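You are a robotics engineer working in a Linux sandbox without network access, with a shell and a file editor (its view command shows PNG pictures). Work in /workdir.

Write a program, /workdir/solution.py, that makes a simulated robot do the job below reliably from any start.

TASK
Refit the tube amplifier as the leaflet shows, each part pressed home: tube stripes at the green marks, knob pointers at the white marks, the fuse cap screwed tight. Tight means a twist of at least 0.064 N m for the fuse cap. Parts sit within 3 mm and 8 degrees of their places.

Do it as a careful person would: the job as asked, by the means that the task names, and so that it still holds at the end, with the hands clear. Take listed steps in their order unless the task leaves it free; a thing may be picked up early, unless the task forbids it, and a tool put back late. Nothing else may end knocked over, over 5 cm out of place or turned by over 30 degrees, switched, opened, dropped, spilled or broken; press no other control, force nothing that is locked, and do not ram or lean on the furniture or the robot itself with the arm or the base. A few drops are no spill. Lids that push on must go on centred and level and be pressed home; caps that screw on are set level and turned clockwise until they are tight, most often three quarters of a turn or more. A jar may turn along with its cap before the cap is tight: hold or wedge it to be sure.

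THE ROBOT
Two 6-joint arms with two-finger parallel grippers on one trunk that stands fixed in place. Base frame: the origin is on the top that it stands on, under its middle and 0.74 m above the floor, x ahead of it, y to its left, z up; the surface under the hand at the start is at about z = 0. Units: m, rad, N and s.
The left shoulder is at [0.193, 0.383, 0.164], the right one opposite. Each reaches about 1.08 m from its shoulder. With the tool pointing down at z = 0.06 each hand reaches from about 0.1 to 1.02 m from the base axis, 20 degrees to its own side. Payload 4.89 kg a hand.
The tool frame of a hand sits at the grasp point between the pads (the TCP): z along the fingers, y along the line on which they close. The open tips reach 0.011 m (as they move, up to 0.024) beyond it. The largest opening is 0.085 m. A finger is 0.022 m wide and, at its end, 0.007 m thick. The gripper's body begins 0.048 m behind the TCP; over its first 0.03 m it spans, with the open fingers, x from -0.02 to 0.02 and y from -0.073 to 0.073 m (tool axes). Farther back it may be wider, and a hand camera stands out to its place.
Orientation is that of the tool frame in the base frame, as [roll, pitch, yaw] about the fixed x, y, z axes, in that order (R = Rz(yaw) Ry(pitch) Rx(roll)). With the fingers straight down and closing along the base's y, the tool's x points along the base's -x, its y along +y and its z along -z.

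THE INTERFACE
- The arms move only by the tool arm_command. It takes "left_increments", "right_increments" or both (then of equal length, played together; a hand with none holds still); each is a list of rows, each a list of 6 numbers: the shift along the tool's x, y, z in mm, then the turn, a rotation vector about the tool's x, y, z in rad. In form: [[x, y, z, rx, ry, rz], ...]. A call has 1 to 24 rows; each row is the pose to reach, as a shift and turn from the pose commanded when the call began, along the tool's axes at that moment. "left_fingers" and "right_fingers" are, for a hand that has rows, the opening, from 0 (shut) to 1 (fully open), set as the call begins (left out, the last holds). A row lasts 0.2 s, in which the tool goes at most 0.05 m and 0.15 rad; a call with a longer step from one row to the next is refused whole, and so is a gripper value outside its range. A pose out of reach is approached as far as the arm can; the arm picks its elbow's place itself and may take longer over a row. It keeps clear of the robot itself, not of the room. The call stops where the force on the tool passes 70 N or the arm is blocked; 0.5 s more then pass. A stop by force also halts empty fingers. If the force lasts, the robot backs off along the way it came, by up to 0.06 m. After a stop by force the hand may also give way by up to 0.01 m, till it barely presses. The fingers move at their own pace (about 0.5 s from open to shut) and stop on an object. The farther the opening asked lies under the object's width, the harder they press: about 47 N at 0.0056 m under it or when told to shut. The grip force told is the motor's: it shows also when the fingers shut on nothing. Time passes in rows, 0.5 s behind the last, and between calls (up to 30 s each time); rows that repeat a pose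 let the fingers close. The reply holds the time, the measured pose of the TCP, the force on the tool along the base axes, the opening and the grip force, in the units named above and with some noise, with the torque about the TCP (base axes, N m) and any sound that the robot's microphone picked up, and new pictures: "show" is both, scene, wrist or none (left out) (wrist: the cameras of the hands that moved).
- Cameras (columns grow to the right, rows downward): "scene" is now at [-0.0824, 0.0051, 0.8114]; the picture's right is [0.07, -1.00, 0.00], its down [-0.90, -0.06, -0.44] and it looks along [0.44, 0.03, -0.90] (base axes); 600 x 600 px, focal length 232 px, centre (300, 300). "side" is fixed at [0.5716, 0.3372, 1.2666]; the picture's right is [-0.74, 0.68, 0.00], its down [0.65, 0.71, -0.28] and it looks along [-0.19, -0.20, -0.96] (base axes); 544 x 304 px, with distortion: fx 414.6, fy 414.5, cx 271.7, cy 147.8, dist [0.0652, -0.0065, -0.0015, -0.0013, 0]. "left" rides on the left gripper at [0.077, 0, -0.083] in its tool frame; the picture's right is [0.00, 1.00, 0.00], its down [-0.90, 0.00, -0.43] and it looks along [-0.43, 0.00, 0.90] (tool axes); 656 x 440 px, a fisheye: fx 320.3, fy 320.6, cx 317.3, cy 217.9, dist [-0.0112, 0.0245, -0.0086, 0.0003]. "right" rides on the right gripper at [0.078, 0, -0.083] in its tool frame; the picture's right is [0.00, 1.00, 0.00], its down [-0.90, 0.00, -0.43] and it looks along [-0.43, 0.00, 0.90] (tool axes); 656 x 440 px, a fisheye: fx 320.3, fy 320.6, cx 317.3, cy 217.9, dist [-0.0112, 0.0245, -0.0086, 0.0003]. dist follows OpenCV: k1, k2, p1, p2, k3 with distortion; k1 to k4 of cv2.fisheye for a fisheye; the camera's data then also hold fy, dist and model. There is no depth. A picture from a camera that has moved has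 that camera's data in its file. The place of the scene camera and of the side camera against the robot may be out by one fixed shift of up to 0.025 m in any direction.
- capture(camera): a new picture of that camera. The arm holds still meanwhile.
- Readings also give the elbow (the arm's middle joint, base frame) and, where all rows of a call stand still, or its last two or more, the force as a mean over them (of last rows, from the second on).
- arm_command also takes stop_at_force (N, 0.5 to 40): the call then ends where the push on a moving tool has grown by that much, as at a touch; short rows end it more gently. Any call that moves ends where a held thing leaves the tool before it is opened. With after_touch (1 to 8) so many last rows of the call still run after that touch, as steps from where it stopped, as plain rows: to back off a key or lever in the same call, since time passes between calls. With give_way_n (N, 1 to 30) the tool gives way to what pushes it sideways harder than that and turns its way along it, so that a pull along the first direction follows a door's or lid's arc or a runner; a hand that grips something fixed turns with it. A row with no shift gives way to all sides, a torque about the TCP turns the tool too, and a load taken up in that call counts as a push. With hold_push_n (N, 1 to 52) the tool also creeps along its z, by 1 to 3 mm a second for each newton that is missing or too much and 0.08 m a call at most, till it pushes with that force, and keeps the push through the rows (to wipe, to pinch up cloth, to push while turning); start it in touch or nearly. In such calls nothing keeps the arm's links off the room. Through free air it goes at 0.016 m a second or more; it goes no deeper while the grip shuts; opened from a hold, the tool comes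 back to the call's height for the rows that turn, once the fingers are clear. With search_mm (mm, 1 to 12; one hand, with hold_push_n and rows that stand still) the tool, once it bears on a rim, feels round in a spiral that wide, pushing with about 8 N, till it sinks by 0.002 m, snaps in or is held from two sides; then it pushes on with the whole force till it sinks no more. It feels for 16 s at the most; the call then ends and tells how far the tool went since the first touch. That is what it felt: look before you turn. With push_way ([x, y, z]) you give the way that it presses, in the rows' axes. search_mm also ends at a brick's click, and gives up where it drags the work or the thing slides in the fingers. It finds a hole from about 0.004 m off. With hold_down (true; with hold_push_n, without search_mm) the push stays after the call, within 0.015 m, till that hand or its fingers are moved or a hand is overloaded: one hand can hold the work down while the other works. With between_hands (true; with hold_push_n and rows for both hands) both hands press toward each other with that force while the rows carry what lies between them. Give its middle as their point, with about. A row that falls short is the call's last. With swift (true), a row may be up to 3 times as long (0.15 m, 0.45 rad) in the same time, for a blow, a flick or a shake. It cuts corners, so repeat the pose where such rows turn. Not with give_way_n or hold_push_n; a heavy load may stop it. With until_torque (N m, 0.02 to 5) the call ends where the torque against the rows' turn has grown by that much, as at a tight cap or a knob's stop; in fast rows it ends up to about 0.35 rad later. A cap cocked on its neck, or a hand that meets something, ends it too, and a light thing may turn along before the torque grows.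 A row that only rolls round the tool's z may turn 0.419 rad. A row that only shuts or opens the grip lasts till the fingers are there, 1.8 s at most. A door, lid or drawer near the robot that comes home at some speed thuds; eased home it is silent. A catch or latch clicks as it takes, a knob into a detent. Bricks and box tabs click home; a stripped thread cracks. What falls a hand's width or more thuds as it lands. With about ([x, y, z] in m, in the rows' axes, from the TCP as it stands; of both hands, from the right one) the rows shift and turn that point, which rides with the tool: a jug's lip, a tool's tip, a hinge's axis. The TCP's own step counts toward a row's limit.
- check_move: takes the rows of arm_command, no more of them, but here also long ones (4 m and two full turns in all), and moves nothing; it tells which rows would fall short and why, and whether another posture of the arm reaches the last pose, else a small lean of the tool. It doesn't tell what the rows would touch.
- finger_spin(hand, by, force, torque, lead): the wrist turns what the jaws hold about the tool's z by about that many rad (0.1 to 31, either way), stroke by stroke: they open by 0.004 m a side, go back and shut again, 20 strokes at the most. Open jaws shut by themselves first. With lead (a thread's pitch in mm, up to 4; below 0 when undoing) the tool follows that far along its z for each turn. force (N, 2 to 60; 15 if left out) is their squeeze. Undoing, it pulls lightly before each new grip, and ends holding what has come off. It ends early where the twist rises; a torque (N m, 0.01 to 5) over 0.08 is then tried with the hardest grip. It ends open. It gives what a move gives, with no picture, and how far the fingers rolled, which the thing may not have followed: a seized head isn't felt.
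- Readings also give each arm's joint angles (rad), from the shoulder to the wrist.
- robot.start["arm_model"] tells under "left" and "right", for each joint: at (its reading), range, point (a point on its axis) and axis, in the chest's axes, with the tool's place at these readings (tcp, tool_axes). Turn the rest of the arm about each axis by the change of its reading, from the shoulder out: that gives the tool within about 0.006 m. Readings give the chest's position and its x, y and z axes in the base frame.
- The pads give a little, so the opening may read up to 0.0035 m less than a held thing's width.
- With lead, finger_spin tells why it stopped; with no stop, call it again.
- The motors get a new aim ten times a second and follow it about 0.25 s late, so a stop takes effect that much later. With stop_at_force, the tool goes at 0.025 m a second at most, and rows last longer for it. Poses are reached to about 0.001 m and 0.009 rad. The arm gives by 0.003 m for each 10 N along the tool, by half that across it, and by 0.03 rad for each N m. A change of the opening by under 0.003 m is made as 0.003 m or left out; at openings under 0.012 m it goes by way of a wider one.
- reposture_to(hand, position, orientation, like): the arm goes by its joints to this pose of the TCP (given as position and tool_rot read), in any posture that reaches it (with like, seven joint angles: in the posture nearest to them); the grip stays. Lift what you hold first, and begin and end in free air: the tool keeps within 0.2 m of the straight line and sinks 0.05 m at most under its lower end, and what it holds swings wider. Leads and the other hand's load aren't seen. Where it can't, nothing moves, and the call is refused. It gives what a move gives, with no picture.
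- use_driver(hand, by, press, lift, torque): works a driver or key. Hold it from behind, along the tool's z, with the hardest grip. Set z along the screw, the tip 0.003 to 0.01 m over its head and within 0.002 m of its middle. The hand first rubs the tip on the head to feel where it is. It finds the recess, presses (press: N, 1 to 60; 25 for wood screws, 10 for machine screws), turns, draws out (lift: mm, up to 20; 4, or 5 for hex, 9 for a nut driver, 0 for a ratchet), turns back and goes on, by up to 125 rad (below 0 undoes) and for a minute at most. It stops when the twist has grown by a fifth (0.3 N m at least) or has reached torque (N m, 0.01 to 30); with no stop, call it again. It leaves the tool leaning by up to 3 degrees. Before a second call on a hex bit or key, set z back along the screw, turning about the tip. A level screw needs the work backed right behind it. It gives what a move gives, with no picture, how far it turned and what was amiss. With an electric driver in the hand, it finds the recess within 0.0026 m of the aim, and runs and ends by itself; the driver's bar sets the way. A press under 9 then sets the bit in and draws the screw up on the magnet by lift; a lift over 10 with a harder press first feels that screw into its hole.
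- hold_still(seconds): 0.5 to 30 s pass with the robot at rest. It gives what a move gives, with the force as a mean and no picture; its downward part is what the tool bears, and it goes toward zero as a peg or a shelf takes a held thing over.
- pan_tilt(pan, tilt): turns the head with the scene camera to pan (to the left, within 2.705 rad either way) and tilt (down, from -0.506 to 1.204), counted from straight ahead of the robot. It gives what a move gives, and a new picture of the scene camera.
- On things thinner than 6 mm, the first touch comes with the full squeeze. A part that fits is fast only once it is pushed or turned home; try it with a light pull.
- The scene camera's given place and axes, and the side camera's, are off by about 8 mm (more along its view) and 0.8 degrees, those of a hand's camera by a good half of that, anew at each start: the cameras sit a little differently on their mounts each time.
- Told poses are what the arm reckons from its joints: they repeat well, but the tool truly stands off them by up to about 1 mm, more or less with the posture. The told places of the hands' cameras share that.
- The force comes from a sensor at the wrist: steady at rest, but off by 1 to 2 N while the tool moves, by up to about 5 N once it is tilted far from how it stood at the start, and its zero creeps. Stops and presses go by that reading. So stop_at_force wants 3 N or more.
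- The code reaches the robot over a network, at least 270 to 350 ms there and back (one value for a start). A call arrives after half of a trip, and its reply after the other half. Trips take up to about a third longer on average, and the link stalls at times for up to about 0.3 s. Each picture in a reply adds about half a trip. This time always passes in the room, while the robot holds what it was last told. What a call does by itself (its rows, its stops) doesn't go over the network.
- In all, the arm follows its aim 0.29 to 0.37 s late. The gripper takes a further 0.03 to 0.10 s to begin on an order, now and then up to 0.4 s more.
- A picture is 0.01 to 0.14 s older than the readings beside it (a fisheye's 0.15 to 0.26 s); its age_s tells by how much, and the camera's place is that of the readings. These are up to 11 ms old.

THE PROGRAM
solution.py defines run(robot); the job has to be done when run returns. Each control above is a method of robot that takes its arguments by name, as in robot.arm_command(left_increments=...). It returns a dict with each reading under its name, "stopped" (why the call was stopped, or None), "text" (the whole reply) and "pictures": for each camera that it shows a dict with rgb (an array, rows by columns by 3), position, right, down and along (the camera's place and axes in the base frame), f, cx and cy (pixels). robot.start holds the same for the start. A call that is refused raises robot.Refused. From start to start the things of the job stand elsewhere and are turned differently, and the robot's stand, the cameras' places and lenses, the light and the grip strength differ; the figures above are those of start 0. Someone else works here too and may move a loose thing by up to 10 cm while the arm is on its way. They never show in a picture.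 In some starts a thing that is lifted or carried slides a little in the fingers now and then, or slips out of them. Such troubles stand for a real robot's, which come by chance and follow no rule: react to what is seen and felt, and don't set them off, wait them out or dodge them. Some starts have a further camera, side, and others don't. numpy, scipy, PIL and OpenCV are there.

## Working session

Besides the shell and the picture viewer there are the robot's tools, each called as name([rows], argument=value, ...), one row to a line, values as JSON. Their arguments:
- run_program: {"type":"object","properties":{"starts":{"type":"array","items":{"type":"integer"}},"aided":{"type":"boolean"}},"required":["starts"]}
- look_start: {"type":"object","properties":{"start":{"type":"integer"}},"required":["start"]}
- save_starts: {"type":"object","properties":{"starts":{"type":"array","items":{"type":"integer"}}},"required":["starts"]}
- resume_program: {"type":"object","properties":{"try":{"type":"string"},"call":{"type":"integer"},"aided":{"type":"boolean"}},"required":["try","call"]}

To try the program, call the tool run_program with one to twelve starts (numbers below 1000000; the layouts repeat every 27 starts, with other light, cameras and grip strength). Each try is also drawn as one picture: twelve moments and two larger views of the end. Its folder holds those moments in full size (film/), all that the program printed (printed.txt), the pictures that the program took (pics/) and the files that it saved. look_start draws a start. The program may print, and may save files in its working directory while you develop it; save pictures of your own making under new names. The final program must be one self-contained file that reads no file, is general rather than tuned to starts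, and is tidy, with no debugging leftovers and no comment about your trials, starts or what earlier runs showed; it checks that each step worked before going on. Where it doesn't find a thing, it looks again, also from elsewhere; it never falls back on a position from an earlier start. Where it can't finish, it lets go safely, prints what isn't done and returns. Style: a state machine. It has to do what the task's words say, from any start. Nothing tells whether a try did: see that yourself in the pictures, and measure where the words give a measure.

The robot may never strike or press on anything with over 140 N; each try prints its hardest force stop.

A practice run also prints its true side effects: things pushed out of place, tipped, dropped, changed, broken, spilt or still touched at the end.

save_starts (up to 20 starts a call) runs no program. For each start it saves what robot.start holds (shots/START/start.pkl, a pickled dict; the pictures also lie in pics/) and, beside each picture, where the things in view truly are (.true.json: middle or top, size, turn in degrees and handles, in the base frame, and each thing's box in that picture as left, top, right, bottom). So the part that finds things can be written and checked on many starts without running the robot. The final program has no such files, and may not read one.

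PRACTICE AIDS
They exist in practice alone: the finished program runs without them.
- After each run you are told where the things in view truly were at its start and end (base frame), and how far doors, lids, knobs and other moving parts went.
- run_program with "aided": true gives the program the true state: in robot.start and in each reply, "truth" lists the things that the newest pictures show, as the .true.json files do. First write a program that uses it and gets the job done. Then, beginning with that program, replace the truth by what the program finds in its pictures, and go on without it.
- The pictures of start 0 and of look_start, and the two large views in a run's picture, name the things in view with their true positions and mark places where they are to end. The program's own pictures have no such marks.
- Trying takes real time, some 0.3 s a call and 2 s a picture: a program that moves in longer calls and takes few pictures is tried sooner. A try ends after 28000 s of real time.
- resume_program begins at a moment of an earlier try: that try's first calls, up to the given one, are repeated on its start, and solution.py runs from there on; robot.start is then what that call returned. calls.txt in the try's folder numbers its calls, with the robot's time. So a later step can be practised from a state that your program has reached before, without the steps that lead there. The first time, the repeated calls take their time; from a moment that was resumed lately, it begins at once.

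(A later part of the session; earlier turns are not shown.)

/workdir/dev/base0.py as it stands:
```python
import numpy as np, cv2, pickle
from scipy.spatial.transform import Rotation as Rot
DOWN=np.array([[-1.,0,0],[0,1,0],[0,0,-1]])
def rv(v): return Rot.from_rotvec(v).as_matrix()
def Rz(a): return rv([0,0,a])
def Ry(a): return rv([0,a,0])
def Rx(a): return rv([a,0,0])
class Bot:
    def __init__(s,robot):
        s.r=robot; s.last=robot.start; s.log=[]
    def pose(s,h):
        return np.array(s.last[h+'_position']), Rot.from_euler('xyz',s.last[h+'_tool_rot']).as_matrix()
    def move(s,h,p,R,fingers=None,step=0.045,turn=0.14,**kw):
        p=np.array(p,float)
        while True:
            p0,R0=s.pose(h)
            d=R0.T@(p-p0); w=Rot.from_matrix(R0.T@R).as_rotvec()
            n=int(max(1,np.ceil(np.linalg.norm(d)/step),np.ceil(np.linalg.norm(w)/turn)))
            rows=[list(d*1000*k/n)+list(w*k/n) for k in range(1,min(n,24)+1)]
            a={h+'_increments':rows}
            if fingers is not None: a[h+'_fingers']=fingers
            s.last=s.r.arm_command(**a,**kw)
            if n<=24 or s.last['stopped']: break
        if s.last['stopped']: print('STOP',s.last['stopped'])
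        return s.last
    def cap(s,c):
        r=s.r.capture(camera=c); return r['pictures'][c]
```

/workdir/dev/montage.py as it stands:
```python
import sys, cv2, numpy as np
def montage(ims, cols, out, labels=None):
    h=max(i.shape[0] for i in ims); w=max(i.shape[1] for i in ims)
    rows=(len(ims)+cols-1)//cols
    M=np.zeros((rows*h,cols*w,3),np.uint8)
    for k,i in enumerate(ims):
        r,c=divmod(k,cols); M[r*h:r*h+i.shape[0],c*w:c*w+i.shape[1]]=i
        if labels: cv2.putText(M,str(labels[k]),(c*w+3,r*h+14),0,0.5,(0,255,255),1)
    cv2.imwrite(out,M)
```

View /workdir/v/a.png

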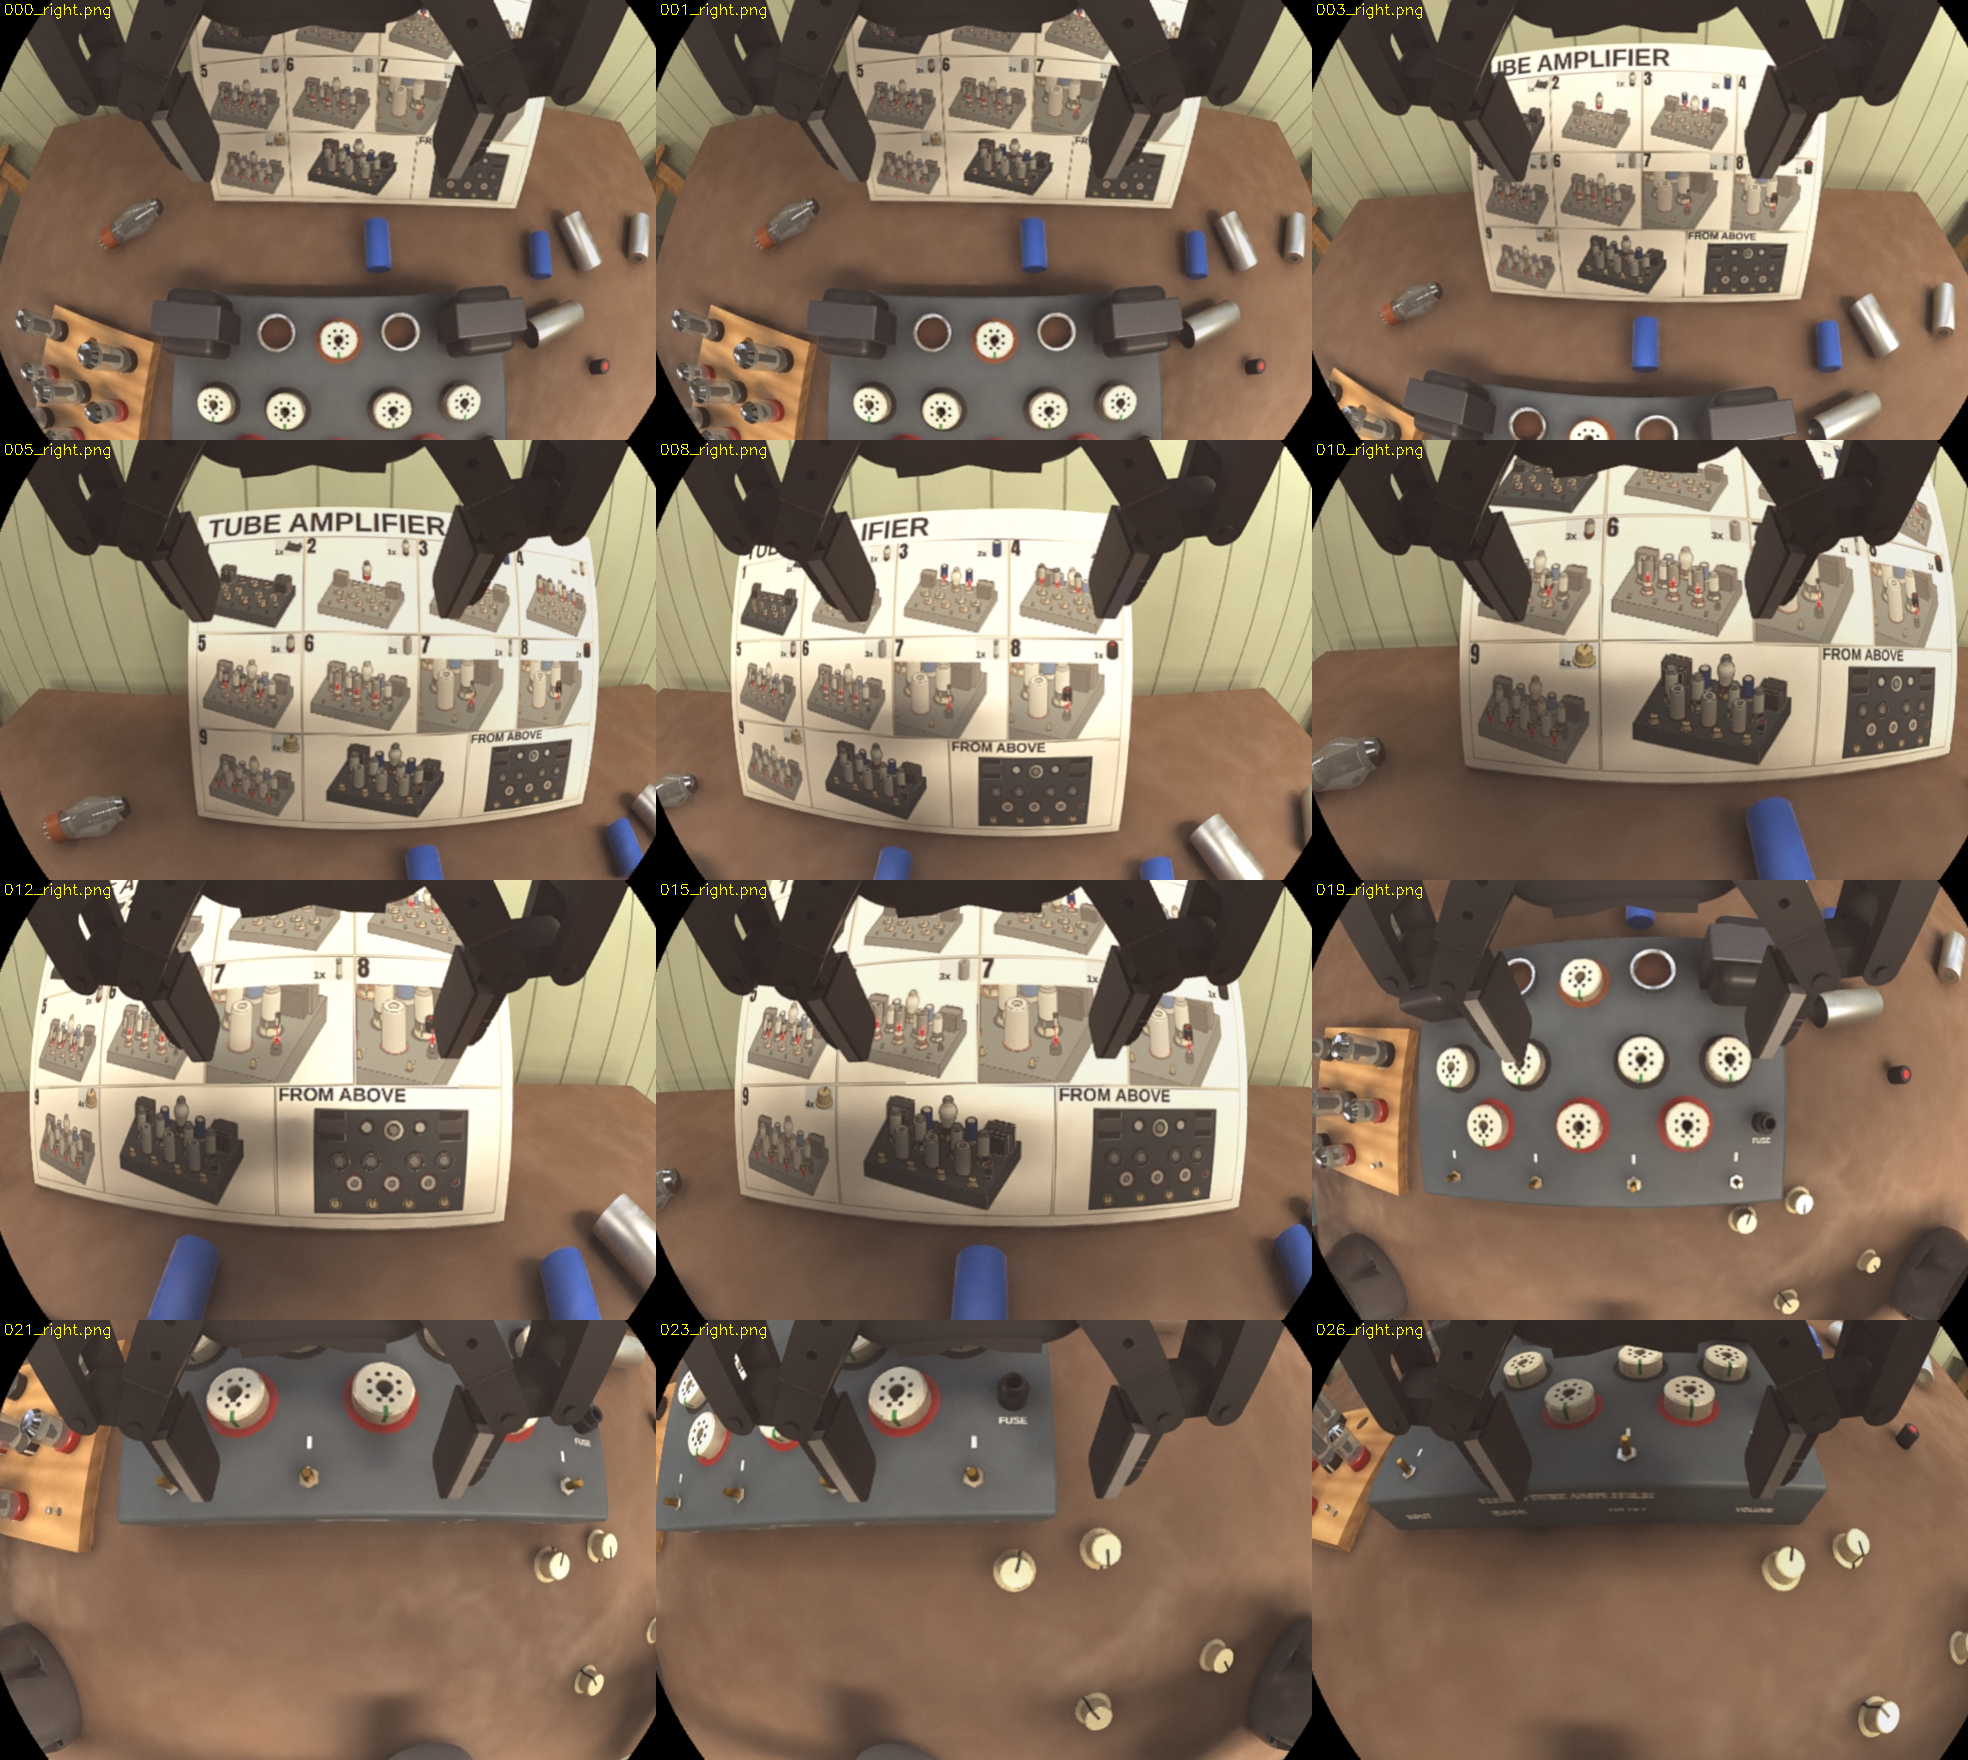

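View /workdir/runs/004_start0/film.png

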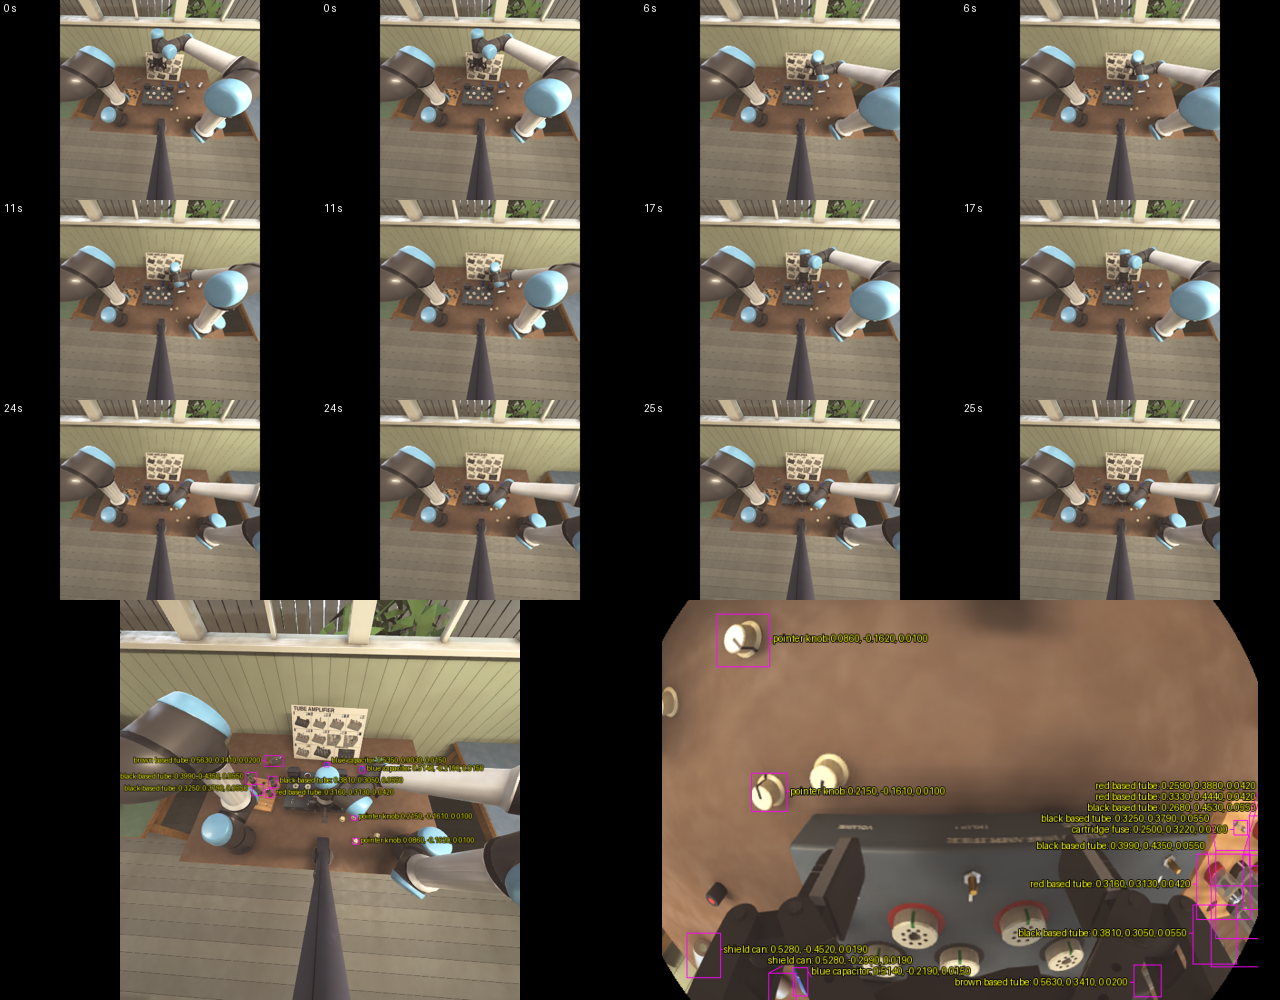

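```bash
cd /workdir; cat dev/base0.py > solution.py; cat >> solution.py <<'E'
def camto(b,h,target,dist,R,**kw):
    # put the camera at dist from target, target at picture row offset (upper half)
    c=np.array([0.078,0,-0.083]); a=np.array([-0.2,0,0.98]); a/=np.linalg.norm(a)
    p=np.array(target)-R@(c+a*dist)
    return p
def run(robot):
    b=Bot(robot)
    # leaflet close: camera normal to the leaflet
    for y in (0.1,0.0,-0.1):
      for x,z in ((0.66,0.21),(0.63,0.13)):
        b.move('right',(x,y,z+0.02),Ry(-0.95)@DOWN); b.cap('right')
    b.move('right',(0.5,0,0.25),DOWN)
    # capacitor from both ends
    b.move('right',(0.50,-0.219,0.15),DOWN)
    b.move('right',(0.53,-0.219,0.07),DOWN); b.cap('right')
    b.move('right',(0.52,-0.299,0.07),DOWN); b.cap('right')
    b.move('right',(0.52,-0.45,0.07),DOWN); b.cap('right')
    b.move('right',(0.5,-0.3,0.15),Rz(1.57)@DOWN)
    b.move('right',(0.42,-0.25,0.07),Rz(1.57)@DOWN); b.cap('right')
    b.move('right',(0.35,-0.28,0.05),Rz(1.57)@DOWN); b.cap('right')
    b.move('right',(0.52,-0.25,0.15),Rz(2.9)@DOWN); 
    b.move('right',(0.53,-0.25,0.07),Rz(2.9)@DOWN); b.cap('right')
    b.move('right',(0.5,-0.3,0.25),Rz(1.0)@DOWN)
    # left: tubes
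    b.move('left',(0.55,0.45,0.25),DOWN)
    b.move('left',(0.60,0.34,0.06),DOWN); b.cap('left')
    b.move('left',(0.55,0.35,0.2),DOWN)
    b.move('left',(0.33,0.38,0.16),DOWN); b.cap('left')
    b.move('left',(0.33,0.30,0.16),Rz(1.57)@DOWN); b.cap('left')
    b.move('left',(0.28,0.28,0.10),Rz(1.57)@DOWN); b.cap('left')
    b.move('left',(0.28,0.28,0.20),Rz(1.57)@DOWN); 
    b.move('left',(0.33,0.45,0.16),Rz(-1.57)@DOWN); b.cap('left')
E
```

```text
(no output)
```

run_program(starts=[0])

```text
start 0: the program ran to its end; ended at 65 s after 42 calls; force stops 0; side effects: none; picture: runs/005_start0/film.png
truly, at the start (base frame, m): cartridge fuse middle [0.25, 0.322, 0.02], turned -98.0 degrees; brown based tube middle [0.563, 0.341, 0.02], turned 46.0 degrees; blue capacitor middle [0.514, -0.219, 0.015], turned 169.0 degrees; blue capacitor middle [0.535, 0.003, 0.015], turned 180.0 degrees; black based tube middle [0.399, 0.435, 0.055], turned -128.0 degrees; black based tube middle [0.381, 0.305, 0.055], turned -86.0 degrees; black based tube middle [0.325, 0.379, 0.055], turned -63.0 degrees; black based tube middle [0.268, 0.453, 0.055], turned -113.0 degrees; red based tube middle [0.333, 0.444, 0.042], turned -73.0 degrees; shield can middle [0.528, -0.299, 0.019], turned -165.0 degrees; red based tube middle [0.316, 0.313, 0.042], turned -133.0 degrees; shield can middle [0.422, -0.219, 0.019], turned -78.0 degrees; red based tube middle [0.259, 0.388, 0.042], turned -90.0 degrees; shield can middle [0.528, -0.452, 0.019], turned 146.0 degrees; pointer knob middle [0.215, -0.161, 0.01], turned 94.0 degrees; pointer knob middle [0.086, -0.162, 0.01], turned -51.0 degrees
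truly, at the end (base frame, m): cartridge fuse middle [0.25, 0.322, 0.02], turned -98.0 degrees; brown based tube middle [0.563, 0.341, 0.02], turned 46.0 degrees; blue capacitor middle [0.514, -0.219, 0.015], turned 169.0 degrees; blue capacitor middle [0.535, 0.003, 0.015], turned 180.0 degrees; black based tube middle [0.399, 0.435, 0.055], turned -128.0 degrees; black based tube middle [0.381, 0.305, 0.055], turned -86.0 degrees; black based tube middle [0.325, 0.379, 0.055], turned -63.0 degrees; black based tube middle [0.268, 0.453, 0.055], turned -113.0 degrees; red based tube middle [0.333, 0.444, 0.042], turned -73.0 degrees; shield can middle [0.528, -0.299, 0.019], turned -165.0 degrees; red based tube middle [0.316, 0.313, 0.042], turned -133.0 degrees; shield can middle [0.422, -0.219, 0.019], turned -78.0 degrees; red based tube middle [0.259, 0.388, 0.042], turned -90.0 degrees; shield can middle [0.528, -0.452, 0.019], turned 146.0 degrees; pointer knob middle [0.215, -0.161, 0.01], turned 94.0 degrees; pointer knob middle [0.086, -0.162, 0.01], turned -51.0 degrees
```

```bash
cd /workdir; cat > dev/mont.py <<'E'
import sys,glob; sys.path.insert(0,'/workdir/dev')
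from montage import *
import os
# usage: mont.py out cols scale files...
out,cols,sc=sys.argv[1],int(sys.argv[2]),float(sys.argv[3])
fs=sys.argv[4:]
ims=[cv2.resize(cv2.imread(f),None,fx=sc,fy=sc,interpolation=cv2.INTER_CUBIC if sc>1 else cv2.INTER_AREA) for f in fs]
if os.environ.get('FLIP'): ims=[i[::-1,::-1] for i in ims]
montage(ims,cols,out,[os.path.basename(f) for f in fs])
E
ls runs/005_start0/pics/*.png; F=$(ls runs/005_start0/pics/*right.png | tail -12); FLIP=1 python3 dev/mont.py v/a.png 2 1.5 $(echo "$F" | head -6); python3 dev/mont.py v/b.png 2 1.5 $(echo "$F" | tail -6);  python3 dev/mont.py v/c.png 2 1.5 $(ls runs/005_start0/pics/*left.png | tail -5)
```

```text
runs/005_start0/pics/000_left.png
runs/005_start0/pics/000_right.png
runs/005_start0/pics/000_scene.png
runs/005_start0/pics/000_side.png
runs/005_start0/pics/002_right.png
runs/005_start0/pics/004_right.png
runs/005_start0/pics/007_right.png
runs/005_start0/pics/009_right.png
runs/005_start0/pics/011_right.png
runs/005_start0/pics/014_right.png
runs/005_start0/pics/019_right.png
runs/005_start0/pics/021_right.png
runs/005_start0/pics/024_right.png
runs/005_start0/pics/028_right.png
runs/005_start0/pics/030_right.png
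runs/005_start0/pics/034_right.png
runs/005_start0/pics/040_left.png
runs/005_start0/pics/043_left.png
runs/005_start0/pics/046_left.png
runs/005_start0/pics/048_left.png
runs/005_start0/pics/052_left.png
```

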